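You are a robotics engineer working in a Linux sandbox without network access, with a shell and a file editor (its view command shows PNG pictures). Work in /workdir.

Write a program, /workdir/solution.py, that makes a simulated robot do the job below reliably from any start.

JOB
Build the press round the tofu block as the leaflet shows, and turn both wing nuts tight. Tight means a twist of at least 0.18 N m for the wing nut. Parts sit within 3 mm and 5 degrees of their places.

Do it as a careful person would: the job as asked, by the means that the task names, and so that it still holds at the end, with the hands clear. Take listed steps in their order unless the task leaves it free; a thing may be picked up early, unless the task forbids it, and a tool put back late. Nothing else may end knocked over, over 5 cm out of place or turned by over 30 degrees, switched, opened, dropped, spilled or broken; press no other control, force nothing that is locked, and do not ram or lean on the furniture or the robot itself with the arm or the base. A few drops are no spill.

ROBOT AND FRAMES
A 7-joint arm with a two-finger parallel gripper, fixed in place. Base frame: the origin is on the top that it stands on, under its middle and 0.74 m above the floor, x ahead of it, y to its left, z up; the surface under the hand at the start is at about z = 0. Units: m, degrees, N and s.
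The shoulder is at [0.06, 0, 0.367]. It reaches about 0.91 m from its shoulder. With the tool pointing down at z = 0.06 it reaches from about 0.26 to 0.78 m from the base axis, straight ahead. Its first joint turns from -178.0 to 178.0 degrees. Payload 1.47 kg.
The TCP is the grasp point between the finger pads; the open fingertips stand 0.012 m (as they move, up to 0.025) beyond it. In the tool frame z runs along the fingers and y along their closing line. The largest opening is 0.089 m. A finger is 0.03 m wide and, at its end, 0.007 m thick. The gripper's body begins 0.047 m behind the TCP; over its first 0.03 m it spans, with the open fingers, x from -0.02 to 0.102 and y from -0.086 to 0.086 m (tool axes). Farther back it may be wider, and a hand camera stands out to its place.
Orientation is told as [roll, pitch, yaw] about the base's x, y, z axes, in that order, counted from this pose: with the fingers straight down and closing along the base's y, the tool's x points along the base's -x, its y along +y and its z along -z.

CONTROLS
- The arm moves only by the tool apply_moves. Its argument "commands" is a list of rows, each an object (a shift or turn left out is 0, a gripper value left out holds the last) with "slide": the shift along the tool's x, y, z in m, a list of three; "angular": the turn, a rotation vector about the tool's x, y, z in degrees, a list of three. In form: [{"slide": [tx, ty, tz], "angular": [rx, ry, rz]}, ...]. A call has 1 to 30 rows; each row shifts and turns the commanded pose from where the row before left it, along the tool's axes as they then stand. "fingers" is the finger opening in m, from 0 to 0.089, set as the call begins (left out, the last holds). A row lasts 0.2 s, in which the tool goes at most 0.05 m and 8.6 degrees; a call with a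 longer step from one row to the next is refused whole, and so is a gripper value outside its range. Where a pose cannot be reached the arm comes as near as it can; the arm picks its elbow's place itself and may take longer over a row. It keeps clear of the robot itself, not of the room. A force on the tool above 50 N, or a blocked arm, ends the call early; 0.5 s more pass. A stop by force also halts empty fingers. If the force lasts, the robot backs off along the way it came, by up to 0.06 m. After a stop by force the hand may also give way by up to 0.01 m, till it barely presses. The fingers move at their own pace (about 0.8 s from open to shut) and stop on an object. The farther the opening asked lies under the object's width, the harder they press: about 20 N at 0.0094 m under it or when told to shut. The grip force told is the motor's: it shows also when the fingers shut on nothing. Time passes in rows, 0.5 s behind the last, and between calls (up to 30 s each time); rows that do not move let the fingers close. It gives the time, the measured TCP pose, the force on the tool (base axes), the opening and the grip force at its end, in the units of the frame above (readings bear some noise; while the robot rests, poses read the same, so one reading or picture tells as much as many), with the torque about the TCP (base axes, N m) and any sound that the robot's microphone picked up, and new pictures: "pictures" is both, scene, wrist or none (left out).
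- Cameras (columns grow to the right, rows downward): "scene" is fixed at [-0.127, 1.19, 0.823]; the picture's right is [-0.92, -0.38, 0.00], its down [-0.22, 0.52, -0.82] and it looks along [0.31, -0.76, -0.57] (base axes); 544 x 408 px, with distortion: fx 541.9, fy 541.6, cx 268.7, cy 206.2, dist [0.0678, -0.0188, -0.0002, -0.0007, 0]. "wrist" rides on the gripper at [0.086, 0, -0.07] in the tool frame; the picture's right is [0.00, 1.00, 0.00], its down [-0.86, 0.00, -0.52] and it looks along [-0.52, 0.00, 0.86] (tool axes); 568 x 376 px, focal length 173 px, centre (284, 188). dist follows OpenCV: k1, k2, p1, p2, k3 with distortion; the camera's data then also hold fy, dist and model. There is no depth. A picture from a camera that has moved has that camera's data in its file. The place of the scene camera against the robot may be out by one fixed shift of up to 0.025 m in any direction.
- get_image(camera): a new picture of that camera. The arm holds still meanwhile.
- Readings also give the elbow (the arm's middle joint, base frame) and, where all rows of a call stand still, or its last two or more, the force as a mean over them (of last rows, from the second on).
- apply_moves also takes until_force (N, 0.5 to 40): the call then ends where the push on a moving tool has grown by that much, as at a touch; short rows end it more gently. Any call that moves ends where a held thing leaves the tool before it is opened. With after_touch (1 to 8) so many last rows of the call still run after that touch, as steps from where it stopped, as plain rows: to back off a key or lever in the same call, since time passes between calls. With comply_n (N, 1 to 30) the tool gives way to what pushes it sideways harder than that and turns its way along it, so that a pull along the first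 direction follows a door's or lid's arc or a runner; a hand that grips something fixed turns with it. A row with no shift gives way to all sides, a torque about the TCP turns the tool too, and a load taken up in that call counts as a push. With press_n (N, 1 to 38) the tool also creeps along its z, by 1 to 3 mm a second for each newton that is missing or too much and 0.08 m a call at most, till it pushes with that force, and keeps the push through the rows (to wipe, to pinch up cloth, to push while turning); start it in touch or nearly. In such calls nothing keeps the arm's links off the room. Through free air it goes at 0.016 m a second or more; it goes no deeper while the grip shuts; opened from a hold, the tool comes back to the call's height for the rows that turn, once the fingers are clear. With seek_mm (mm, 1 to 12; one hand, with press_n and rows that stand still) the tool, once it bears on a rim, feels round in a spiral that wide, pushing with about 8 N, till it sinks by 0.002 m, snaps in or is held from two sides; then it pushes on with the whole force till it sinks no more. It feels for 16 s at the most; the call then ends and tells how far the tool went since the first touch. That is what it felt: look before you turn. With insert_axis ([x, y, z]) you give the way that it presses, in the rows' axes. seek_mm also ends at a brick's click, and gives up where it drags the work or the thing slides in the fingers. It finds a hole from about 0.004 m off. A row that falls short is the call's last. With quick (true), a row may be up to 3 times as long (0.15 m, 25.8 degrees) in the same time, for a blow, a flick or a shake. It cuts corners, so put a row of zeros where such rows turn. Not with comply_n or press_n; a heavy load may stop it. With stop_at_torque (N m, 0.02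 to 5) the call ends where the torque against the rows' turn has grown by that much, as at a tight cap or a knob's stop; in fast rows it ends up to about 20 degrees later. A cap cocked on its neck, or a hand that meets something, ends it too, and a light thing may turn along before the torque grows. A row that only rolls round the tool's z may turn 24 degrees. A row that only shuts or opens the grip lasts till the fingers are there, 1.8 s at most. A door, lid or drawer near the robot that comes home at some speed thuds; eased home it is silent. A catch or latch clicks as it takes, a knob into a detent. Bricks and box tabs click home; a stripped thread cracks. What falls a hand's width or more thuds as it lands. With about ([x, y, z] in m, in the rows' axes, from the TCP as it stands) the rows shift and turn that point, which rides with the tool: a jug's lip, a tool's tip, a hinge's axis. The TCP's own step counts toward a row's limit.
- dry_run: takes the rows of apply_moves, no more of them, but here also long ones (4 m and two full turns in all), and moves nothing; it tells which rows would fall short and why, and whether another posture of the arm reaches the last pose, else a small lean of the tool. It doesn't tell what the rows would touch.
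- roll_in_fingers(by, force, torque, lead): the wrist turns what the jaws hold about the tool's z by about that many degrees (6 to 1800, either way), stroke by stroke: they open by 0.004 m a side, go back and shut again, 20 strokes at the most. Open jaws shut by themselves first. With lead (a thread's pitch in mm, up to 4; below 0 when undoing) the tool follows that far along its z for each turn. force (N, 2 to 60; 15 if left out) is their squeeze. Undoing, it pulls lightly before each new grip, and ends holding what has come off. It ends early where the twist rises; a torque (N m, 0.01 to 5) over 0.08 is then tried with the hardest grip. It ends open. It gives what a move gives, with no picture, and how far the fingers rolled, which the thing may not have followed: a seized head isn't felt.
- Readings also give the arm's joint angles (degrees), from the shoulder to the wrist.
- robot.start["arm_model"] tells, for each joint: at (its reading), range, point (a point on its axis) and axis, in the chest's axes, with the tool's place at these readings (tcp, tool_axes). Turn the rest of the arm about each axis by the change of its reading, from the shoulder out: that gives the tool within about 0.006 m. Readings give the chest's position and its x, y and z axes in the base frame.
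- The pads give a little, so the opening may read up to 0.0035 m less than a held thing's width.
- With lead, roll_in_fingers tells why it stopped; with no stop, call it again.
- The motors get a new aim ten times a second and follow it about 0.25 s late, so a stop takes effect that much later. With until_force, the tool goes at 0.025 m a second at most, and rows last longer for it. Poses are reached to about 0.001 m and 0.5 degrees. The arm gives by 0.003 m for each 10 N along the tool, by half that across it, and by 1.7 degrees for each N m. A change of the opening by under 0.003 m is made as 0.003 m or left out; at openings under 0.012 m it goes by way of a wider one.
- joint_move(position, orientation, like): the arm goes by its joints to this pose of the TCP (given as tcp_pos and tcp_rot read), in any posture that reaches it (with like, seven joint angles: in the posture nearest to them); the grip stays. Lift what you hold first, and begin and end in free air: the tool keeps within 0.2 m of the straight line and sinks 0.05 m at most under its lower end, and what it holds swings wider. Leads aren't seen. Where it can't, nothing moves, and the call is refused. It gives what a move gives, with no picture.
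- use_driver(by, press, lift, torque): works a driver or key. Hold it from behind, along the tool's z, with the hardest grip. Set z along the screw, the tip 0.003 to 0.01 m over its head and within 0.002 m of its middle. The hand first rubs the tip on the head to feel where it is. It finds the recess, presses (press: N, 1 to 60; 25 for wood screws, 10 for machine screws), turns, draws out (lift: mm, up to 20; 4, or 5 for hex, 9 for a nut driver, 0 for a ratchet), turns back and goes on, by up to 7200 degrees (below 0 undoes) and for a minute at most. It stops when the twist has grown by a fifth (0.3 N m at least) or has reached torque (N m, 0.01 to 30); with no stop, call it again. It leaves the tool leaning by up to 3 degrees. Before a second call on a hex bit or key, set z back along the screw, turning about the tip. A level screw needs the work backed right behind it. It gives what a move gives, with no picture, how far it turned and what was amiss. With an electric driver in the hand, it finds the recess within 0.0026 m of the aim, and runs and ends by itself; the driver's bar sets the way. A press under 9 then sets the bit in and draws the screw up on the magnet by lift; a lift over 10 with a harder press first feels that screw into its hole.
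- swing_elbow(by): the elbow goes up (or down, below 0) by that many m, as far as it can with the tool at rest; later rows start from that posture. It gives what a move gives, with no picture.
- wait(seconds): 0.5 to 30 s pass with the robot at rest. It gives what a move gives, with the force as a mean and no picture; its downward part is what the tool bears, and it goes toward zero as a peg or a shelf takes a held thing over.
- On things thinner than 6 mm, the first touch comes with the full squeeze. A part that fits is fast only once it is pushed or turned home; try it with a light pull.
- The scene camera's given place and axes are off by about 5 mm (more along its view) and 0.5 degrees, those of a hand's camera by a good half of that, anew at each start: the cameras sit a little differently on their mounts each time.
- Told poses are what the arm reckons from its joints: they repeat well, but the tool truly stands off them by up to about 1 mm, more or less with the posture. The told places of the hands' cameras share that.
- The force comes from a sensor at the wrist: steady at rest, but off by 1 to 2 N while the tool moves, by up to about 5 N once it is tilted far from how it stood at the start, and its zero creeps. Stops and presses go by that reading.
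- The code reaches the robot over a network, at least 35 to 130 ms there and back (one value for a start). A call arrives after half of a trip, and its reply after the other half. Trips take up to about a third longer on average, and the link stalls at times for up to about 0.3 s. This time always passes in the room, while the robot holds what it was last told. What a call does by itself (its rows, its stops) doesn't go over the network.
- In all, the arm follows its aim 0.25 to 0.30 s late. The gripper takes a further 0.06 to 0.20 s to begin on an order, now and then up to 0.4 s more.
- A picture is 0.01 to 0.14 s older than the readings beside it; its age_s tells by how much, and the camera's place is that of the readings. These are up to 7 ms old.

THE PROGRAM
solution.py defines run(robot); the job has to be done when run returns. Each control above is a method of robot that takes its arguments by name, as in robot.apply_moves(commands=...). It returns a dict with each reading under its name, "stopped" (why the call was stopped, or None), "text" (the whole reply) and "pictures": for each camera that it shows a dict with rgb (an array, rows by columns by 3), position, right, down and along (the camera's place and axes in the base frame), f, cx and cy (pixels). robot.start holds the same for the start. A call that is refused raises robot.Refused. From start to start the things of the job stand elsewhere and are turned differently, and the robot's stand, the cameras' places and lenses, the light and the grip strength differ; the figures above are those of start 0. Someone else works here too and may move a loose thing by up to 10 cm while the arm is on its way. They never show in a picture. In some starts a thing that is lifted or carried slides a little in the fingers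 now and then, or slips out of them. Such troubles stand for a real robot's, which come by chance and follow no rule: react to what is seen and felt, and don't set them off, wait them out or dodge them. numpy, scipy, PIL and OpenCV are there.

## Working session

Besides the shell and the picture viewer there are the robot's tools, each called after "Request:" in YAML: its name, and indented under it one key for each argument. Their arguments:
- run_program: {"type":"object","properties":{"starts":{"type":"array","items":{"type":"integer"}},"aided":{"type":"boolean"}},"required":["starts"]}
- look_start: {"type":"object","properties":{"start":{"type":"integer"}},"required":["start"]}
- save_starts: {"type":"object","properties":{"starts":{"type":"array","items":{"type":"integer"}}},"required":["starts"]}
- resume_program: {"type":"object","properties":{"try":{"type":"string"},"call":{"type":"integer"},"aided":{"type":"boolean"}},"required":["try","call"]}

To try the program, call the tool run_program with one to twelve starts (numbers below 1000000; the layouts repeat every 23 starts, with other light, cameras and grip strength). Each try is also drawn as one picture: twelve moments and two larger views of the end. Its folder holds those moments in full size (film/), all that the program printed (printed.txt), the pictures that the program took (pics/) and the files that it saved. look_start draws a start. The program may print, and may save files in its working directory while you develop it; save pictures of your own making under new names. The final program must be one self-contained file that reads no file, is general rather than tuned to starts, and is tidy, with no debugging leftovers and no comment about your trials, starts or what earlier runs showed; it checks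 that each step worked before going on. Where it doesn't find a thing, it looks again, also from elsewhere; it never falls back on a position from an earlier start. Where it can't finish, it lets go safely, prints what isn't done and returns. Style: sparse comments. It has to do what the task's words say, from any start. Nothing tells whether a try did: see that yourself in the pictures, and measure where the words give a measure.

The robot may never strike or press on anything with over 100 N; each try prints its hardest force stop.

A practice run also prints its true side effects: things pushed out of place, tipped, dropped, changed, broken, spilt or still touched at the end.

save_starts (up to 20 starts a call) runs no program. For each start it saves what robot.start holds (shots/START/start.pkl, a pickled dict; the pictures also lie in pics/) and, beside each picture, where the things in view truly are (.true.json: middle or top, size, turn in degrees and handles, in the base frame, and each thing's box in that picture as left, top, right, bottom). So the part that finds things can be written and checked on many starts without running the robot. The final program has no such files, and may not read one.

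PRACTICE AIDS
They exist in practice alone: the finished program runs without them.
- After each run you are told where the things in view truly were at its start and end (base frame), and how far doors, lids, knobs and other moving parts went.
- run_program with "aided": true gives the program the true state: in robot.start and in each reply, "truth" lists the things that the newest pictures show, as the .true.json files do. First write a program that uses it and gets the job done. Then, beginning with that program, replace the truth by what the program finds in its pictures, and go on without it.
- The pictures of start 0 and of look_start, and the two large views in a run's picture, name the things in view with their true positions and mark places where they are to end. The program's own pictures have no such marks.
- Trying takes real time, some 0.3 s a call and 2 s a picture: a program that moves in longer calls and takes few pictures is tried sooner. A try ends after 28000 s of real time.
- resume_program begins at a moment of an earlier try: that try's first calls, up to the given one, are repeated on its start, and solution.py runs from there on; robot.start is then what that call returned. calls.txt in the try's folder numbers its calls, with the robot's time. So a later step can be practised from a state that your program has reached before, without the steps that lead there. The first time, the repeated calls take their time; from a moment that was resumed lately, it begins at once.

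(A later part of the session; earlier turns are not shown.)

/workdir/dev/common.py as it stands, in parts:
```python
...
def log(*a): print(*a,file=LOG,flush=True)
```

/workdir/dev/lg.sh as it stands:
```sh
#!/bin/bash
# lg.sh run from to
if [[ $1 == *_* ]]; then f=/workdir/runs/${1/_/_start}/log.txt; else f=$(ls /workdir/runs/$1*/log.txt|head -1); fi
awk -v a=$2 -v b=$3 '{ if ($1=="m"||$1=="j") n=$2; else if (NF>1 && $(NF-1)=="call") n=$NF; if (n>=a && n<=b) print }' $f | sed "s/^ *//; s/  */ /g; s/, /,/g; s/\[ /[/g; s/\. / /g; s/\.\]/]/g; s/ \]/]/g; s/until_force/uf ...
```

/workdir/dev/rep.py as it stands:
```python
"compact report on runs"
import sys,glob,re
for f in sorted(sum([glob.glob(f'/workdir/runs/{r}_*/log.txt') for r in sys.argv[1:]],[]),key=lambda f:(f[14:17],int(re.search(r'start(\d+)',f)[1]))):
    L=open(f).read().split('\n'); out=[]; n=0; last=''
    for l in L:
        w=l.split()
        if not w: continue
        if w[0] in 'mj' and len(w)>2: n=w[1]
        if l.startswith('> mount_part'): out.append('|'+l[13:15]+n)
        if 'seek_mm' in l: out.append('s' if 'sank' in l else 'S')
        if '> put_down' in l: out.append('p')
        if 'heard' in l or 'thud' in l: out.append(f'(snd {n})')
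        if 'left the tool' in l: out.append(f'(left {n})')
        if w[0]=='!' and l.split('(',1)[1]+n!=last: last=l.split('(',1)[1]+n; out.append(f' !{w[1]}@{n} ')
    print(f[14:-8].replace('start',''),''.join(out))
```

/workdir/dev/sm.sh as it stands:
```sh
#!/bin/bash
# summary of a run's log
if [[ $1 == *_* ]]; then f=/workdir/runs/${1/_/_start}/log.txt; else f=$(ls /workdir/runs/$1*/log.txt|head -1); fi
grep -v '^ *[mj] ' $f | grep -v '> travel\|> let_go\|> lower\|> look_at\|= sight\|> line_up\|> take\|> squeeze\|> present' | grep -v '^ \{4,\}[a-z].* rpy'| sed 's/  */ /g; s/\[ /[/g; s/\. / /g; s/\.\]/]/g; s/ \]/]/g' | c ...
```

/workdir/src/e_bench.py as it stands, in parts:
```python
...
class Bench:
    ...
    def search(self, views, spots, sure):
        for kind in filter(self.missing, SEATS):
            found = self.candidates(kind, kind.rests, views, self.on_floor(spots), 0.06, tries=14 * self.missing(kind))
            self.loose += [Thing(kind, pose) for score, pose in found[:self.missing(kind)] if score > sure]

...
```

```bash
cd /workdir; python3 dev/rep.py 030; dev/sm.sh 030_4 | awk '/mount_part collar/{f=1} f' | head -150
```

```text
030_1 |to38(left 52)(left 60) !inspect_grip@65 (left 88)|lo111|lo137|sh163s|sh189S|li215|ba242|co273|co297s|wi328p|wi466p(snd 493)(left 493)(left 493) !travel@493 (left 493)(left 493)(left 493)p
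030_2 |to38(left 53)(left 54)|lo72(left 85) !inspect_grip@89 |lo125|sh149|sh176|li203|ba230|co256s|co282pp(snd 327)(left 327)(left 327) !travel@327 (left 327)(left 327)(left 327)|wi361 !approach@367  !approach@377  !approach@387  !approach@397  !approach@407  !approach@417  !approach@427 p|wi558 !take@566 (left 580) !inspect_grip@581 p
030_4 |to38(left 52)|lo68|lo92|sh118|sh143|li170|ba198|co224|co248 !take@257 |wi286p|wi425(left 437) !inspect_grip@437  !approach@469  !approach@496  !approach@527  !inspect_grip@545  !approach@577  !approach@608  !approach@639  !approach@672  !approach@703  !approach@734  !approach@767 (left 796) !inspect_grip@797 p
> mount_part collar call 225
 > find collar call 225
 > attempt collar [291.4 126 16] rpy [-0 -0 -2.9] call 225
 > approach collar [291.4 126 16] rpy [-0 -0 -2.9]  call 225
 = recognise 0.8958 collar [291.8 126.8 16] rpy [-0 0 -3] TRUE d [-0.2 -0.2 -0] yaw 63.0 tilt 0 v57
 = recognise 0.8664 collar [291.5 126.9 16] rpy [-0 0 -3.4] TRUE d [-0.5 -0.1 0] yaw 63.0 tilt 0 v58
 = inspect_grip 0.9578 vs grasp [-0.2 -0.1 -0.7] rpy [0 -0 0.1] TRUE d [-0.5 0.7 -0.1] yaw 63.0 tilt 0 v59
 = inspect_grip 0.9628 vs grasp [-0.1 -0.5 -0.8] rpy [-0 0.1 0.1] TRUE d [-0.1 -0.5 0.1] yaw 24.0 tilt 0 v60
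 = locate_base 0.7453 [320.2 294.4 0] rpy [0 -0 167.6] TRUE d [-0.8 -0.6 -70] yaw -12.0 tilt 0
 = inspect_grip 0.9725 vs grasp [-0.5 -0.7 -0.7] rpy [-0.1 0.2 0.1] TRUE d [-0.3 0.2 0.5] yaw 24.0 tilt 0 v61
 = locate_base 0.7623 [319.5 294.8 0] rpy [0 -0 167.7] TRUE d [-1.5 -0.2 -70] yaw -12.0 tilt 0
 > insert [-98 0 126] rpy [0 0 150] call 242
 = confirm 0.8413 [-98.8 -0.7 126.4] rpy [-0.1 0.2 150.8] TRUE d [0.2 0.4 0.4] yaw 24.0 tilt 0 v62
> mount_part collar call 249
 > find collar call 249
 > attempt collar [271.2 14.2 16] rpy [0 -0 0.5] call 249
 > approach collar [271.2 14.2 16] rpy [0 -0 0.5]  call 249
 = recognise 0.9246 collar [272.1 15.2 16] rpy [-0 -0 0.3] TRUE d [0.1 0.2 -0] yaw 148.0 tilt 0 v63
 = recognise 0.8863 collar [272 15.5 16] rpy [-0 0 0.4] TRUE d [0 0.5 -0] yaw 148.0 tilt 0 v64
 ! take Failed('the fingers met something on their way down to the collar')
 ! attempt Failed('the fingers met something on their way down to the collar')
 > recover collar [272 15.5 16] rpy [-0 0 0.4] call 257
 > look_round [0.272 0.0155 0.016] call 259
 > find collar call 263
 > attempt collar [272.6 14.7 16] rpy [-0 0 60.7] call 263
 > approach collar [272.6 14.7 16] rpy [-0 0 60.7]  call 263
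 = recognise 0.9201 collar [272.1 15.3 16] rpy [-0 -0 60.7] TRUE d [0.1 0.3 -0] yaw 148.0 tilt 0 v67
 = recognise 0.8695 collar [271.9 15.4 16] rpy [-0 -0 60.5] TRUE d [-0.1 0.4 -0] yaw 148.0 tilt 0 v68
 = inspect_grip 0.9535 vs grasp [-0.6 0 -0.1] rpy [0 -0 0] TRUE d [0.5 0.5 0] yaw 148.0 tilt 0 v69
 refused joint_move it found no way there; nothing moved [38 19 30 119 167 -46 88]
 = inspect_grip 0.8922 vs grasp [-0.6 0.1 -0.2] rpy [-0 -0 0] TRUE d [0.4 0.6 0.7] yaw 105.0 tilt 0 v70
 = locate_base 0.7662 [321.3 295.4 -0] rpy [0 -0 167.7] TRUE d [0.3 0.4 -70] yaw -12.0 tilt 0
 = inspect_grip 0.8675 vs grasp [-0.6 0.1 -0.1] rpy [-0.1 -0.1 0] TRUE d [0.6 0.9 0] yaw 105.0 tilt 0 v71
 = locate_base 0.7772 [321.7 295.4 -0] rpy [0 -0 167.8] TRUE d [0.7 0.4 -70] yaw -12.0 tilt 0
 > insert [98 0 126] rpy [0 0 -150] call 280
 = confirm 0.8415 [98.1 -0.1 126.7] rpy [0 -0.7 -151.2] TRUE d [-0.2 0.2 0.7] yaw 99.0 tilt 0 v72
> mount_part wing nut call 287
 > find wing nut call 287
 > attempt wing nut [481.1 -2.9 8.9] rpy [92.1 -20.4 -99.1] call 287
 > approach wing nut [481.1 -2.9 8.9] rpy [92.1 -20.4 -99.1]  call 287
 = recognise 0.7065 wing nut [482.4 -2.8 8.6] rpy [91.4 -19.8 -98.6] TRUE d [1.4 -0.8 -0.4] yaw -97.0 tilt 90 v73
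 = recognise 0.6422 wing nut [482.6 -2.7 8.6] rpy [89.7 -14.5 -96.3] TRUE d [1.6 -0.7 -0.4] yaw -97.0 tilt 90 v74
 = inspect_grip 0.6976 vs grasp [-0.1 -1.3 -0.3] rpy [0.2 0.2 0.3] TRUE d [2.7 -0.6 -0.5] yaw -97.0 tilt 90 v75
 > put_down call 300
 = inspect_grip 0.7238 vs grasp [-0.8 -0.4 0.2] rpy [-0.4 0.4 0.3] TRUE d [0.2 1.5 -1.6] yaw 46.0 tilt 32 v76
 > find wing nut call 310
 > attempt wing nut [421.7 -54.6 21] rpy [0 0 45] call 310
 > approach wing nut [421.7 -54.6 21] rpy [0 0 45]  call 310
 = recognise 0.7002 wing nut [417.9 -45.8 21] rpy [0 -0 62.2] TRUE d [0.9 0.2 -0] yaw 63.0 tilt 0 v77
 = recognise 0.6765 wing nut [417.6 -45.9 21] rpy [-0 -0 62.9] TRUE d [0.6 0.1 -0] yaw 63.0 tilt 0 v78
 = recognise 0.6092 wing nut [417.5 -45.7 21] rpy [0 -0 63.1] TRUE d [0.5 0.3 -0] yaw 63.0 tilt 0 v79
 = inspect_grip 0.6803 vs grasp [-0.1 0.4 -0] rpy [-0.1 -0.1 -0] TRUE d [-0.4 0.6 0.2] yaw 63.0 tilt 0 v80
 refused joint_move it found no way there; nothing moved [15 -10 3 150 85 4 -35]
 refused joint_move it found no way there; nothing moved [15 -10 3 150 85 4 -35]
 = inspect_grip 0.5928 vs grasp [0.6 -0.6 0.1] rpy [-1.6 -0.5 -0.2] TRUE d [0.6 -0.1 -1.3] yaw 48.0 tilt 5 v81
 = locate_base 0.8464 [319.6 294.7 0] rpy [0 -0 167.8] TRUE d [-1.4 -0.3 -70] yaw -12.0 tilt 0
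 = inspect_grip 0.6443 vs grasp [0.8 -0.8 0.2] rpy [-1.1 -1 -0.4] TRUE d [0.4 0.1 -1] yaw 48.0 tilt 5 v82
 = locate_base 0.7691 [319.7 294.6 0] rpy [0 -0 167.8] TRUE d [-1.3 -0.4 -70] yaw -12.0 tilt 0
 > insert [-98 0 143] rpy [0 0 -120] call 337
 > start_thread [0.4156 0.2735 0.1499] call 339
 > screw_down wing nut [416 274.3 149.8] rpy [-0.1 0.2 -42.3] call 342
 > tighten call 407
 = confirm 0.8202 [-99.7 0.3 143.1] rpy [0.5 0 -170.7] TRUE d [0.1 0.2 0.1] yaw 178.0 tilt 0 v83
> mount_part wing nut call 426
 > find wing nut call 426
 > attempt wing nut [342.7 -183.2 9.6] rpy [91.9 -19.8 68.3] call 426
 > approach wing nut [342.7 -183.2 9.6] rpy [91.9 -19.8 68.3]  call 426
 = recognise 0.7138 wing nut [343.1 -182.9 8.8] rpy [93.6 -21.3 66.5] TRUE d [-0.9 0.1 -0.2] yaw 69.0 tilt 90 v84
 = recognise 0.7064 wing nut [343.1 -183.1 8.9] rpy [90.7 -18.1 69.6] TRUE d [-0.9 -0.1 -0.1] yaw 69.0 tilt 90 v85
 ! inspect_grip Lost("the wing nut isn't in the fingers")
 ! take Lost("the wing nut isn't in the fingers")
 ! attempt Lost("the wing nut isn't in the fingers")
 > recover wing nut [343.1 -183.1 8.9] rpy [90.7 -18.1 69.6] call 438
 > look_round [0.3474 -0.186 -0.0191] call 441
 > find wing nut call 445
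 > attempt wing nut [355.4 -189.9 7.9] rpy [122.2 1.7 22.5] call 445
 > approach wing nut [355.4 -189.9 7.9] rpy [122.2 1.7 22.5]  call 445
 = recognise 0.6516 wing nut [355.9 -188.3 7.8] rpy [126.4 -0.3 22.4] TRUE d [-0.1 1.7 -0.2] yaw 22.0 tilt 125 v89
 = recognise 0.6439 wing nut [355.9 -187.8 8] rpy [129.9 -1.5 23] TRUE d [-0.1 2.2 -0] yaw 22.0 tilt 125 v90
 = recognise 0.7856 wing nut [355.8 -189.2 8.2] rpy [121.8 2.6 23.3] TRUE d [-0.2 0.8 0.2] yaw 22.0 tilt 125 v91
 = recognise 0.6386 wing nut [355.8 -187.4 7.9] rpy [131 0 23.7] TRUE d [-0.2 2.6 -0.1] yaw 22.0 tilt 125 v92
 = recognise 0.81 wing nut [355.7 -189.7 8.4] rpy [122.1 2.6 22.8] TRUE d [-0.3 0.3 0.4] yaw 22.0 tilt 125 v93
 = recognise 0.697 wing nut [355.6 -186.9 7.8] rpy [131.9 0.2 27.2] TRUE d [-0.4 3.1 -0.2] yaw 22.0 tilt 125 v94
 = recognise 0.7473 wing nut [356.1 -189.1 8.1] rpy [124.7 -0.4 22.2] TRUE d [0.1 0.9 0.1] yaw 22.0 tilt 125 v95
 ! approach Lost("the wing nut can't be made out")
 ! attempt Lost("the wing nut can't be made out")
 > recover wing nut [356.1 -189.1 8.1] rpy [124.7 -0.4 22.2] call 470
 > look_round [0.3561 -0.1891 0.0081] call 472
 > find wing nut call 476
 > attempt wing nut [355.6 -189.8 7.9] rpy [123.3 0.1 22.4] call 476
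 > approach wing nut [355.6 -189.8 7.9] rpy [123.3 0.1 22.4]  call 476
 = recognise 0.7805 wing nut [355.6 -188.9 8.5] rpy [127 2.2 23.4] TRUE d [-0.4 1.1 0.5] yaw 22.0 tilt 125 v98
 = recognise 0.7045 wing nut [355.7 -188.9 8.5] rpy [125.4 -0.5 21.3] TRUE d [-0.3 1.1 0.5] yaw 22.0 tilt 125 v99
 = recognise 0.7103 wing nut [355.3 -188.8 8.5] rpy [127 -0.2 22] TRUE d [-0.7 1.2 0.5] yaw 22.0 tilt 125 v100
 = recognise 0.6787 wing nut [355.5 -189 9] rpy [126.4 2.2 23.7] TRUE d [-0.5 1 1] yaw 22.0 tilt 125 v101
 = recognise 0.7471 wing nut [355.4 -188.4 8.2] rpy [126.2 -0.6 21.3] TRUE d [-0.6 1.6 0.2] yaw 22.0 tilt 125 v102
 = recognise 0.7288 wing nut [355.3 -188.9 8.6] rpy [126.7 1.2 23.1] TRUE d [-0.7 1.1 0.6] yaw 22.0 tilt 125 v103
 = recognise 0.7075 wing nut [355.3 -188.5 8.3] rpy [125.5 -4.8 17.6] TRUE d [-0.7 1.5 0.3] yaw 22.0 tilt 125 v104
 ! approach Lost("the wing nut can't be made out")
 ! attempt Lost("the wing nut can't be made out")
 > recover wing nut [355.3 -188.5 8.3] rpy [125.5 -4.8 17.6] call 497
 > look_round [0.3553 -0.1885 0.0083] call 499
 > find wing nut call 503
 > attempt wing nut [355.3 -189.9 8] rpy [122.9 1.1 22.3] call 503
 > approach wing nut [355.3 -189.9 8] rpy [122.9 1.1 22.3]  call 503
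 = recognise 0.7748 wing nut [355.3 -188.7 8.3] rpy [131.9 -0.5 21.4] TRUE d [-0.7 1.3 0.3] yaw 22.0 tilt 125 v107
 = recognise 0.8039 wing nut [355.4 -189.3 8.5] rpy [126.9 3.1 23.8] TRUE d [-0.6 0.7 0.5] yaw 22.0 tilt 125 v108
 = recognise 0.6737 wing nut [355.7 -186.9 7.8] rpy [131.7 0.5 26.4] TRUE d [-0.3 3.1 -0.2] yaw 22.0 tilt 125 v109
 = recognise 0.7463 wing nut [356 -189.2 8.1] rpy [123.6 0.1 22.6] TRUE d [-0 0.8 0.1] yaw 22.0 tilt 125 v110
 = recognise 0.7575 wing nut [355.1 -188.9 8.7] rpy [128.6 1.4 23.3] TRUE d [-0.9 1.1 0.7] yaw 22.0 tilt 125 v111
 = recognise 0.7432 wing nut [355.3 -188.3 8.2] rpy [125.5 -1.5 20.8] TRUE d [-0.7 1.7 0.2] yaw 22.0 tilt 125 v112
 = recognise 0.6634 wing nut [355.6 -188.9 8.8] rpy [125.8 0.6 22.3] TRUE d [-0.4 1.1 0.8] yaw 22.0 tilt 125 v113
 ! approach Lost("the wing nut can't be made out")
 ! attempt Lost("the wing nut can't be made out")
 > recover wing nut [355.6 -188.9 8.8] rpy [125.8 0.6 22.3] call 528
 > look_round [0.3556 -0.1889 0.0088] call 530
 > find wing nut call 534
 > attempt wing nut [355.3 -190.1 7.9] rpy [123.9 0.7 23] call 534
 > approach wing nut [355.3 -190.1 7.9] rpy [123.9 0.7 23]  call 534
 = recognise 0.7319 wing nut [355.5 -188.7 8.1] rpy [126.4 -0.4 21.5] TRUE d [-0.5 1.3 0.1] yaw 22.0 tilt 125 v116
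 = recognise 0.6877 wing nut [355.9 -189.4 9.1] rpy [125.4 1.3 23.3] TRUE d [-0.1 0.6 1.1] yaw 22.0 tilt 125 v117
 ! inspect_grip Lost("the wing nut isn't in the fingers")
 ! take Lost("the wing nut isn't in the fingers")
 ! attempt Lost("the wing nut isn't in the fingers")
 > recover wing nut [355.9 -189.4 9.1] rpy [125.4 1.3 23.3] call 546
 > look_round [0.357 -0.191 -0.0162] call 549
 > find wing nut call 553
 > attempt wing nut [358.3 -186.6 8] rpy [123 1.7 39.7] call 553
 > approach wing nut [358.3 -186.6 8] rpy [123 1.7 39.7]  call 553
 = recognise 0.6964 wing nut [357.2 -180.5 5.1] rpy [131.9 -2.4 41.7] TRUE d [-0.8 5.5 -2.9] yaw 40.0 tilt 125 v121
 = recognise 0.7633 wing nut [359.3 -184.3 5] rpy [123.1 -2 38.7] TRUE d [1.3 1.7 -3] yaw 40.0 tilt 125 v122
 = recognise 0.7039 wing nut [358.6 -185.9 8.5] rpy [124.3 0.1 39] TRUE d [0.6 0.1 0.5] yaw 40.0 tilt 125 v123
 = recognise 0.7099 wing nut [356.8 -178.9 2.8] rpy [128.6 -5.7 38.5] TRUE d [-1.2 7.1 -5.2] yaw 40.0 tilt 125 v124
 = recognise 0.7296 wing nut [358.7 -184.4 6.3] rpy [124.2 -0.6 39.5] TRUE d [0.7 1.6 -1.7] yaw 40.0 tilt 125 v125
 = recognise 0.7324 wing nut [358.5 -183.6 6.5] rpy [126.9 -2.1 38.9] TRUE d [0.5 2.4 -1.5] yaw 40.0 tilt 125 v126
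 = recognise 0.7428 wing nut [358.5 -185.6 8] rpy [123.9 -0.5 39.6] TRUE d [0.5 0.4 0] yaw 40.0 tilt 125 v127
 ! approach Lost("the wing nut can't be made out")
 ! attempt Lost("the wing nut can't be made out")
 > recover wing nut [358.5 -185.6 8] rpy [123.9 -0.5 39.6] call 578
 > look_round [0.3585 -0.1856 0.008] call 580
 > find wing nut call 584
 > attempt wing nut [358.1 -186.6 7.9] rpy [122.5 1.7 40.1] call 584
 > approach wing nut [358.1 -186.6 7.9] rpy [122.5 1.7 40.1]  call 584
 = recognise 0.7122 wing nut [357 -179.6 3.6] rpy [128.7 -4.6 39.8] TRUE d [-1 6.4 -4.4] yaw 40.0 tilt 125 v130
 = recognise 0.7144 wing nut [358.9 -186.3 8.3] rpy [124.6 -0.2 39.6] TRUE d [0.9 -0.3 0.3] yaw 40.0 tilt 125 v131
 = recognise 0.6691 wing nut [357.4 -178.8 3.6] rpy [133.5 -2.6 33.1] TRUE d [-0.6 7.2 -4.4] yaw 40.0 tilt 125 v132
 = recognise 0.7825 wing nut [360.4 -182.6 0.9] rpy [114.4 -9.8 32.1] TRUE d [2.4 3.4 -7.1] yaw 40.0 tilt 125 v133
 = recognise 0.7756 wing nut [359.9 -184.3 3.8] rpy [113.1 -5.5 33.1] TRUE d [1.9 1.7 -4.2] yaw 40.0 tilt 125 v134
 = recognise 0.7457 wing nut [358.5 -184.9 7.3] rpy [125.9 -0.6 39.8] TRUE d [0.5 1.1 -0.7] yaw 40.0 tilt 125 v135
 = recognise 0.7155 wing nut [356.4 -179.9 4.1] rpy [131.8 -5.4 39.9] TRUE d [-1.6 6.1 -3.9] yaw 40.0 tilt 125 v136
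```

```bash
cd /workdir; dev/lg.sh 030_4 428 438 200; echo ....; dev/lg.sh 030_4 538 546 200; echo ....; dev/lg.sh 030_4 786 830 200 | grep -v 'look_at\|travel\|rpy \[-\?0 '
```

```text
m 428 6 [0 0 104.7] {fingers: 0.0453} [351.8 -186.1 102.2] [-0.2,-0.2,128.9] w 45.3 g 0.0 F [0.5,-0.1,0.3] T [0.01,0.07,-0.01] 
= recognise 0.7138 wing nut [343.1 -182.9 8.8] rpy [93.6 -21.3 66.5] TRUE d [-0.9 0.1 -0.2] yaw 69.0 tilt 90 v84
m 430 10 [0.1 -0.4 48.5] {uf: 6} [351.8 -185.9 53.8] [-0.2,-0.2,127.9] w 45.3 g 0.0 F [0.1,0.2,0.1] T [-0.02,0.0,-0.01] 
= recognise 0.7064 wing nut [343.1 -183.1 8.9] rpy [90.7 -18.1 69.6] TRUE d [-0.9 -0.1 -0.1] yaw 69.0 tilt 90 v85
> take wing nut [343.1 -183.1 8.9] rpy [90.7 -18.1 69.6]  call 431
m 432 2 [0 -0.2 6] {fingers: 0.0453} [352.4 -185.3 48.2] [-0.2,-0.2,129.6] w 44.9 g 0.1 F [0.3,0.0,0.0] T [-0.01,0.03,-0.01] 
m 433 7 [0 0 12.5] {uf: 4} [352.7 -185.7 35.4] [-0.2,-0.2,129.6] w 44.9 g 0.1 F [0.3,-0.2,0.3] T [0.03,0.03,-0.01] 
m 434 10 [0 0 7] {uf: 3} [352.7 -185.2 33.7] [-0.3,-0.2,129.6] w 45.3 g 0.1 F [0.3,0.3,0.4] T [-0.05,0.03,-0.01] stopped in row 5 F
m 435 1 [0 0 -0.5] {} [352.7 -185.3 33.7] [-0.2,-0.2,129.6] w 45.3 g 0.1 F [0.2,0.4,0.7] T [-0.04,0.02,-0.01] 
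m 436 1 [0 0 0] {fingers: 0.0213} [354.2 -186.8 38.4] [0.5,0.2,129.8] w 27.1 g 18.5 F [-0.3,0.3,9.4] T [-0.1,0.21,-0.02] 
m 437 5 [0 0 -16] {uf: 15} [352.3 -185.8 49.8] [0.0,0.1,129.9] w 20.7 g 0.0 F [0.8,0.4,0.2] T [-0.07,0.09,-0.01] stopped in row 5: the held thing left the tool; the commande
! inspect_grip Lost("the wing nut isnt in the fingers")
! take Lost("the wing nut isnt in the fingers")
! attempt Lost("the wing nut isnt in the fingers")
> recover wing nut [343.1 -183.1 8.9] rpy [90.7 -18.1 69.6] call 438
....
m 538 10 [22.7 -2.2 41.8] {uf: 6} [360.8 -199.6 61.3] [-0.2,-30.2,112.1] w 50.8 g 0.2 F [0.9,-0.9,-0.1] T [0.1,0.1,0.04] 
= recognise 0.6877 wing nut [355.9 -189.4 9.1] rpy [125.4 1.3 23.3] TRUE d [-0.1 0.6 1.1] yaw 22.0 tilt 125 v117
> take wing nut [355.9 -189.4 9.1] rpy [125.4 1.3 23.3]  call 539
m 540 2 [3.7 1.3 4.8] {fingers: 0.0505} [360.2 -200.7 55.3] [-0.1,-30.2,112.6] w 50.8 g 0.1 F [0.4,-0.7,0.1] T [0.07,0.03,0.0] 
m 541 13 [12.6 0.1 21.8] {uf: 4} [360 -200.2 29.6] [-0.1,-30.2,112.6] w 50.8 g 0.0 F [0.7,-0.6,-0.3] T [0.1,0.08,0.03] 
m 542 10 [3.5 0 6.1] {uf: 3} [360 -200.3 27.6] [-0.1,-30.2,112.6] w 50.8 g 0.0 F [0.4,-0.7,0.2] T [0.12,0.06,0.0] stopped in row 6 F
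m 543 1 [-0.4 0 -0.7] {} [360.1 -200.3 28.7] [-0.1,-30.2,112.6] w 50.8 g 0.0 F [0.7,-0.9,-0.2] T [0.12,0.07,0.02] 
m 544 1 [0 0 0] {fingers: 0.0265} [360.3 -201.4 29.8] [-0.1,-30.1,112.5] w 26.9 g 0.3 F [0.1,-1.5,2.4] T [0.07,0.05,0.0] 
m 545 5 [-8 0 -13.9] {uf: 15} [359.7 -200.5 44.3] [-0.1,-30.2,112.6] w 26.9 g 0.1 F [1.0,-0.6,-0.3] T [0.08,0.12,0.04] 
! inspect_grip Lost("the wing nut isnt in the fingers")
! take Lost("the wing nut isnt in the fingers")
! attempt Lost("the wing nut isnt in the fingers")
> recover wing nut [355.9 -189.4 9.1] rpy [125.4 1.3 23.3] call 546
....
m 786 6 [0 0 -103.1] {} [353.6 -187.4 210.6] [-0.1,0.0,72.9] w 30.8 g 0.1 F [0.5,0.4,0.5] T [-0.07,0.04,-0.01] 
j 787 [358 -207 214] [-51 8 6 127 17 71 26] [4 -0 -4 0 1 0 -0] w 30.8 g 0.0 
m 788 6 [51.7 0 89.5] {fingers: 0.0335} [357.9 -206.8 111.1] [-0.3,-30.1,100.3] w 34.0 g 0.0 F [0.7,0.1,0.3] T [-0.03,0.07,0.05] 
= recognise 0.7056 wing nut [357.6 -181.7 4.6] rpy [123.6 -4.6 36.1] TRUE d [-0.4 4.3 -3.4] yaw 40.0 tilt 125 v187
m 790 11 [19 -7.9 48.2] {uf: 6} [363.3 -197.8 58.9] [-0.2,-30.2,114.5] w 34.0 g 0.1 F [0.3,-0.1,-0.2] T [0.03,0.01,0.01] 
= recognise 0.6714 wing nut [357.7 -184.2 7.9] rpy [125.5 -1.4 40.1] TRUE d [-0.3 1.8 -0.1] yaw 40.0 tilt 125 v188
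> take wing nut [357.7 -184.2 7.9] rpy [125.5 -1.4 40.1]  call 791
m 792 3 [7.7 8.4 2.5] {fingers: 0.0335} [357.4 -204.9 53.1] [-0.1,-30.2,101.5] w 34.0 g 0.1 F [1.1,0.1,0.4] T [-0.04,0.1,0.06] 
m 793 12 [11.6 0 20] {uf: 4} [357.6 -204.9 30.4] [-0.2,-30.2,101.0] w 34.0 g 0.2 F [0.6,-0.1,0.2] T [0.0,0.03,0.04] 
m 794 10 [3.5 0 6.1] {uf: 3} [356.7 -205.6 29.2] [-0.1,-30.2,101.0] w 34.0 g 0.1 F [0.3,-0.1,0.7] T [0.01,0.03,0.02] stopped in row 5 F
m 795 1 [0 0 0] {} [356.7 -205.6 29.2] [-0.1,-30.2,101.0] w 34.0 g 0.2 F [0.3,-0.4,0.6] T [0.01,0.02,0.02] 
m 796 1 [0 0 0] {fingers: 0.0095} [357.8 -206.8 30.5] [0.0,-29.8,100.9] w 9.9 g 0.0 F [0.5,-0.2,0.4] T [0.01,0.02,0.03] stopped in row 1: the held thing left the tool; the commande
m 797 5 [-8 0 -13.9] {uf: 15} [358.2 -207.5 46.9] [0.0,-29.7,100.9] w 9.9 g 0.0 F [0.9,0.1,0.0] T [-0.01,0.09,0.06] 
! inspect_grip Lost("the wing nut isnt in the fingers")
! take Lost("the wing nut isnt in the fingers")
! attempt Lost("the wing nut isnt in the fingers")
> recover wing nut [357.7 -184.2 7.9] rpy [125.5 -1.4 40.1] call 798
m 799 1 [0 0 0] {fingers: 0.0335} [358.2 -207.6 46.8] [0.0,-29.7,100.9] w 34.0 g 0.1 F [1.1,0.2,0.1] T [-0.03,0.11,0.07] 
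m 800 10 [-83 0 -145] {} [357.8 -207.1 213.7] [0.1,-29.6,100.8] w 34.0 g 0.0 F [1.0,0.2,0.0] T [-0.02,0.11,0.07] 
m 801 1 [0 0 0] {fingers: 0.089} [357.8 -207.1 213.9] [0.1,-29.7,100.9] w 88.8 g 0.1 F [1.1,0.1,0.1] T [-0.02,0.11,0.08] 
> look_round [0.3571 -0.1831 -0.0157] call 801
j 802 [368 -132 250] [-24 -20 1 151 1 50 88] [-0 0 0 0 0 -0 -0] w 88.8 g 0.0 
j 804 [317 -215 250] [-33 -20 -7 151 -3 50 -86] [3 0 -3 -0 -1 0 1] w 88.8 g 0.1 
wing nut [355 -183.3 6.9] rpy [91.4 -16.7 64.6]
> find wing nut call 805
> attempt wing nut [355 -183.3 6.9] rpy [91.4 -16.7 64.6] call 805
> approach wing nut [355 -183.3 6.9] rpy [91.4 -16.7 64.6]  call 805
j 806 [370 -169 197] [-57 -11 29 151 8 39 -70] [-1 0 1 -0 0 0 -0] w 88.8 g 0.0 
m 807 5 [0 0 96] {fingers: 0.0239} [369.8 -168.6 100.9] [0.1,-0.1,-145.1] w 23.9 g 0.1 F [0.6,0.4,0.2] T [-0.06,0.07,0.0] 
= recognise 0.6928 wing nut [354.4 -183.5 6.9] rpy [89.5 -18.4 63.9] TRUE d [-1.6 -0.5 -2.1] yaw 64.0 tilt 90 v192
m 809 10 [-0.5 0.2 48.2] {uf: 6} [369.4 -170 53.3] [0.1,0.0,-146.1] w 23.9 g 0.0 F [0.5,0.6,0.3] T [-0.1,0.05,0.0] 
= recognise 0.7425 wing nut [354.9 -183.1 8] rpy [89.3 -18.6 63.9] TRUE d [-1.1 -0.1 -1] yaw 64.0 tilt 90 v193
> take wing nut [354.9 -183.1 8] rpy [89.3 -18.6 63.9]  call 810
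m 811 2 [0.7 -0.3 6] {fingers: 0.0242} [369.4 -168.6 47] [0.0,0.0,-146.1] w 23.9 g 0.1 F [0.5,0.7,1.0] T [-0.09,0.05,-0.02] 
m 812 6 [0 0 10.8] {uf: 4} [369.6 -169 36.4] [0.1,0.0,-146.1] w 23.9 g 0.0 F [0.6,0.4,0.5] T [-0.05,0.07,0.0] 
m 813 10 [0 0 7] {uf: 3} [369.5 -169 35.5] [0.0,0.0,-146.1] w 23.9 g 0.1 F [0.3,0.3,0.6] T [-0.06,0.02,0.0] stopped in row 3 F
m 814 1 [0 0 0.4] {} [369.3 -168.9 35.5] [0.0,0.0,-146.1] w 23.9 g 0.0 F [0.2,0.3,0.5] T [-0.05,0.02,0.0] 
m 815 1 [0 0 0] {fingers: 0.0002} [369.3 -168.8 35.5] [0.0,0.0,-146.1] w 13.1 g 24.5 F [0.7,0.2,0.3] T [-0.04,0.09,-0.01] 
m 816 5 [0 0 -16] {uf: 15} [369.4 -168.6 50.7] [0.0,0.0,-146.1] w 13.1 g 24.7 F [0.7,0.4,0.2] T [-0.04,0.08,-0.01] 
= inspect_grip 0.4287 vs grasp [-0.4 -1.1 0.9] rpy [-0.7 -0.1 1.4] TRUE d [-3.3 2.7 -3.4] yaw 83.0 tilt 83 v194
> put_down call 817
m 818 6 [0 0 -86.3] {} [369.5 -168.3 138] [0.0,-0.1,-146.1] w 13.1 g 24.7 F [1.1,0.3,0.3] T [-0.05,0.14,-0.02] 
m 819 6 [0 0 -85] {} [369.4 -168.3 223] [0.0,-0.1,-146.1] w 13.1 g 25.1 F [1.0,0.6,0.1] T [-0.08,0.13,-0.02] 
j 820 [389 -118 272] [-24 -22 15 150 -20 50 10] [0 -0 -0 0 -0 -0 0] w 13.1 g 25.0 
j 821 [420 -116 218] [8 17 2 129 -50 82 90] [0 -0 0 0 -0 0 0] w 13.1 g 24.9 
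m 822 6 [-58.3 -102.3 66.1] {} [420 -116.4 83.1] [57.1,25.5,144.7] w 13.1 g 24.6 F [-0.8,0.5,0.1] T [0.02,-0.1,0.1] 
= inspect_grip 0.4801 vs grasp [-0.3 -1.1 1.1] rpy [-0.8 -0.1 1.5] TRUE d [0.6 -1.4 -5.4] yaw -3.0 tilt 28 v195
> lower call 823
m 824 13 [-15.8 -27.7 17.9] {uf: 4} [420.3 -116 46.7] [57.1,25.5,144.7] w 13.1 g 24.9 F [-0.6,0.3,0.1] T [0.03,-0.1,0.07] 
m 825 13 [-3.9 -6.8 4.4] {uf: 2.5} [420.3 -116.5 38.3] [57.1,25.5,144.7] w 13.1 g 24.8 F [-0.3,0.3,0.6] T [0.08,-0.08,0.02] stopped in row 13 F
> let_go call 825
m 826 1 [0 0 0] {fingers: 0.0242} [421 -115.7 39.3] [57.0,25.5,144.8] w 23.9 g 0.1 F [-0.2,1.2,3.0] T [0.02,-0.09,0.12] 
m 827 4 [23.1 0 -26.3] {} [445.2 -106.9 60.8] [57.1,25.5,144.7] w 23.9 g 0.1 F [-0.3,0.4,0.4] T [0.02,-0.05,0.04] 
> find wing nut call 827
m 828 9 [67 117.5 -76] {} [444.7 -106.9 216.9] [57.1,25.5,144.7] w 23.9 g 0.1 F [-0.6,0.4,0.2] T [-0.01,-0.06,0.06] 
j 829 [427 -72 214] [-12 -10 7 150 -23 38 77] [0 0 -1 -0 0 -0 -0] w 23.9 g 0.1 
j 830 [395 -130 210] [-34 -10 13 149 4 41 66] [1 -0 -1 0 0 -0 -0] w 23.9 g 0.1 
```

```bash
cd /workdir; grep -n "def lying_grasps" -A45 tmp/src_025/f_plan.py | head -80; cat > dev/grips.py <<'E'
"all grips on a kind in runs"
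import sys,glob,re
kind=sys.argv[1]
for f in sorted(sum([glob.glob(f'/workdir/runs/{r}_*/log.txt') for r in sys.argv[2:]],[])):
    L=open(f).read().split('\n')
    for i,l in enumerate(L):
        if f'> take {kind}' in l:
            rpy=[float(x) for x in re.search(r'rpy \[(.*?)\]',l)[1].split()]; out=''
            for m in L[i+1:i+14]:
                if re.search(r'-1[56]|until_force.: 15',m.split('t ')[0]) and m.split()[0]=='m' and not out:
                    w=re.search(r"fingers': ([-\d.e]+)",prev); tool=re.findall(r'\[(.*?)\]',prev)[2]
                    out=f"ask {w and float(w[1])*1000+14:.1f} tool [{tool}] "+re.search(r'w .*? F \[.*?\]',prev)[0]+' -> '+re.search(r'w \S+ g \S+',m)[0] if w else ''
                if 'inspect_grip' in m or '! take' in m: out+=' '+re.sub(' +',' ',m).replace('inspect_grip','').replace('vs grasp','')[:100]; break
                prev=m
            if abs(rpy[0])>30 or '-a' in sys.argv: print(f[14:-8].replace('start',''),l.split()[-1],[round(x) for x in rpy],out)
E
python3 dev/grips.py "wing nut" '02[0-9]' 030
```

```text
90:def lying_grasps(kind, pose, floor):
91-    """Grasps from above on a part that isn't upright, rated by how squarely the two pads meet it."""
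92-    surface = pose(kind.surface)
93-    bottom, top = surface[:, 2].min(), surface[:, 2].max()
94-    deepest = {NUT: 0, COLLAR: bottom + 6 * MM}.get(kind, 0.4 * bottom + 0.6 * top - 4 * MM)
95-    for yaw, shift in itertools.product(range(0, 360, 15), (0, -8, 8, -13, 13, -18, 18)):
96-        side = yaw + heading(pose.z if pose.tilt < 150 else pose.x)
97-        frame = Pose(pose.p * [1, 1, 0], turn(Z, side)) @ Pose(shift * MM * X)
98-        local = frame.inv()(surface)
99-        within = local[np.abs(local[:, 0]) < 14.5 * MM]
100-        low, high = within[:, 1].min() / MM, within[:, 1].max() / MM
101-        level = max(deepest, floor(frame(box(16, (low - 13, low, high, high + 13), (0,)))).max())
102-        within = within[within[:, 2] > level + MM]
103-        if high - low > 78 or len(within) < 10:
104-            continue
105-        near, far = (within[y > y.max() - 0.7 * MM][:, ::2] for y in (within[:, 1], -within[:, 1]))
106-        width = np.ptp(within[:, 1]) / MM
107-        skew = np.degrees(np.arctan2(np.linalg.norm(near.mean(0) - far.mean(0)) / MM, width))
108-        off_pad = np.abs([near[:, 0].mean(), far[:, 0].mean()]).max() / (12 * MM)
109-        if kind in (NUT, COLLAR):
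110-            stands = yaw in ((0,) if kind is NUT else (0, 180)) and local[:, 0].min() < -18 * MM
111-        else:
112-            stands = yaw % 90 == 0
113-        if skew < 32:
114-            tool = pinch(frame((low + high) / 2 * MM * Y + level * Z), side, width, 0)
115-            yield Grasp(pose.inv() @ tool, width, 10, (skew / 15) ** 2 + off_pad ** 4 + abs(shift) / 50, 2 - stands)
116-
117-
118-LEVEL = 30
119-REVERSIBLE = TOFU, BAR, COLLAR
120-RIGHTS_ITSELF = {NUT: 32, COLLAR: 40, TOFU: 48, BAR: 50}  # the tilt from which it falls upright
121-
122-
123-def right_way_up(kind, pose):
124-    return pose @ Pose(R=UPSIDE_DOWN) if kind in REVERSIBLE and pose.z[2] < 0 else pose
125-
126-
127-def nearest_twin(kind, pose, like):
128-    """Of the poses in which a part looks the same, the one most like another."""
129-    turns = range(0, 360, 1 if kind is COLLAR else 180)
130-    return min((pose @ Pose(R=turn(Z, yaw)) for yaw in turns), key=like.angle)
131-
132-
133-class Planner:
134-    """Finds how to take a part so that it gets to one of its seats, if need be by way of a stop on the bench."""
135-    STOP = 12
023_5 427 [91, -19, 3] ask 29.1 tool [0.3, 0.0, 93.2] w 26.0 g 23.6 F [0.5, 0.4, 3.1] -> w 26.0 g 22.8  =  0.2411  [ 0.2 -1.3 -0.7] rpy [ 0.1 -0.1 0.3] TRUE d [ 5.8 0.5 -0.7] yaw -11.0 tilt 91 v9
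025_3 364 [92, -18, -45] ask 40.9 tool [0.0, 0.0, 45.6] w 40.7 g 28.0 F [0.1, 0.1, 3.2] -> w 40.7 g 27.8  =  0.7155  [ 0.1 -1.1 -0.5] rpy [-0.6 0.5 0.1] TRUE d [ 0.8 -0.6 0.2] yaw -44.0 tilt 90 v92
025_3 498 [89, -4, -170] ask 29.4 tool [0.0, -0.2, -80.5] w 25.6 g 26.6 F [1.2, 0.3, 2.9] -> w 25.6 g 25.9  =  0.2601  [ 1.5 -0.5 1.7] rpy [ 2.4 -0.2 -0.1] TRUE d [2.5 0.8 0.7] yaw -155.0 tilt 90 v102
025_7 267 [92, 18, 93] ask 40.9 tool [0.0, 0.0, -177.8] w 40.8 g 27.6 F [0.1, -0.6, 2.1] -> w 40.8 g 27.8  =  0.7196  [ 0.5 -0.7 -1.4] rpy [-0.8 -0.4 -0.1] TRUE d [-2. 0.1 -0.3] yaw 93.0 tilt 90 v71
025_7 404 [91, -19, 16] ask 28.7 tool [-0.1, 0.1, 121.2] w 16.8 g 15.3 F [0.5, -0.5, 2.8] -> w 16.8 g 15.2  !  Lost("the wing nut isn't in the fingers")
030_1 335 [92, -19, -45] ask 40.7 tool [0.0, 0.2, 45.5] w 40.8 g 28.0 F [1.0, -1.0, 1.2] -> w 40.8 g 27.5  =  0.5905  [-0.6 -0.5 -0.1] rpy [-1. 0.2 -0. ] TRUE d [0.1 0.3 0.1] yaw -43.0 tilt 90 v80
030_1 472 [92, -17, -97] ask 41.0 tool [0.1, 0.1, -6.3] w 40.5 g 28.1 F [0.6, 0.3, 1.1] -> w 40.5 g 27.5  =  0.63  [ 0.2 -0.7 -0.5] rpy [-2.1 0.3 -0.1] TRUE d [ 0.7 1. -0.5] yaw -100.0 tilt 89 v90
030_1 507 [91, 22, 47] ask 14.0 tool [0.0, 0.0, 91.6] w 13.3 g 28.0 F [-0.2, -0.2, -0.8] -> w 13.3 g 28.1  =  0.5962  [-0.4 -1.2 0.2] rpy [-0.9 -0.5 -1. ] TRUE d [-2.5 1.6 -1. ] yaw -138.0 tilt 89 v95
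030_2 438 [91, -19, -74] ask 39.8 tool [0.1, 0.1, 30.9] w 40.0 g 28.1 F [-0.2, -0.3, 1.0] -> w 40.0 g 28.0  =  0.726  [-0.1 -1. -0.7] rpy [-0. 0.2 -0.1] TRUE d [ 1.8 1.5 -0.9] yaw -73.0 tilt 90 v109
030_2 564 [94, -8, -81]   ! take Failed('the fingers met something on their way down to the wing nut')
030_2 577 [90, -4, -79] ask 42.1 tool [0.2, 0.0, 10.7] w 28.1 g 0.3 F [0.0, 0.0, 2.7] -> w 27.6 g 0.0  !  Lost("the wing nut isn't in the fingers")
030_2 594 [91, -20, -92] ask 35.2 tool [0.3, 0.1, -31.1] w 35.2 g 28.0 F [-1.2, 0.7, 4.2] -> w 35.2 g 27.6  =  0.7001  [-0.1 -0.7 0.2] rpy [-1.1 0. -0.4] TRUE d [ 0.2 -0.5 0.6] yaw -91.0 tilt 89 v128
030_4 293 [90, -14, -96] ask 36.0 tool [0.1, 0.0, -36.6] w 35.2 g 24.4 F [0.2, 0.7, 3.1] -> w 35.2 g 25.2  =  0.6976  [-0.1 -1.3 -0.3] rpy [0.2 0.2 0.3] TRUE d [ 2.7 -0.6 -0.5] yaw -97.0 tilt 90 v75
030_4 431 [91, -18, 70] ask 35.3 tool [0.5, 0.2, 129.8] w 27.1 g 18.5 F [-0.3, 0.3, 9.4] -> w 20.7 g 0.0  !  Lost("the wing nut isn't in the fingers")
030_4 539 [125, 1, 23] ask 40.5 tool [-0.1, -30.1, 112.5] w 26.9 g 0.3 F [0.1, -1.5, 2.4] -> w 26.9 g 0.1  !  Lost("the wing nut isn't in the fingers")
030_4 791 [126, -1, 40] ask 23.5 tool [0.0, -29.8, 100.9] w 9.9 g 0.0 F [0.5, -0.2, 0.4] -> w 9.9 g 0.0  !  Lost("the wing nut isn't in the fingers")
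030_4 810 [89, -19, 64] ask 14.2 tool [0.0, 0.0, -146.1] w 13.1 g 24.5 F [0.7, 0.2, 0.3] -> w 13.1 g 24.7  =  0.4287  [-0.4 -1.1 0.9] rpy [-0.7 -0.1 1.4] TRUE d [-3.3 2.7 -3.4] yaw 83.0 tilt 83 v194
```

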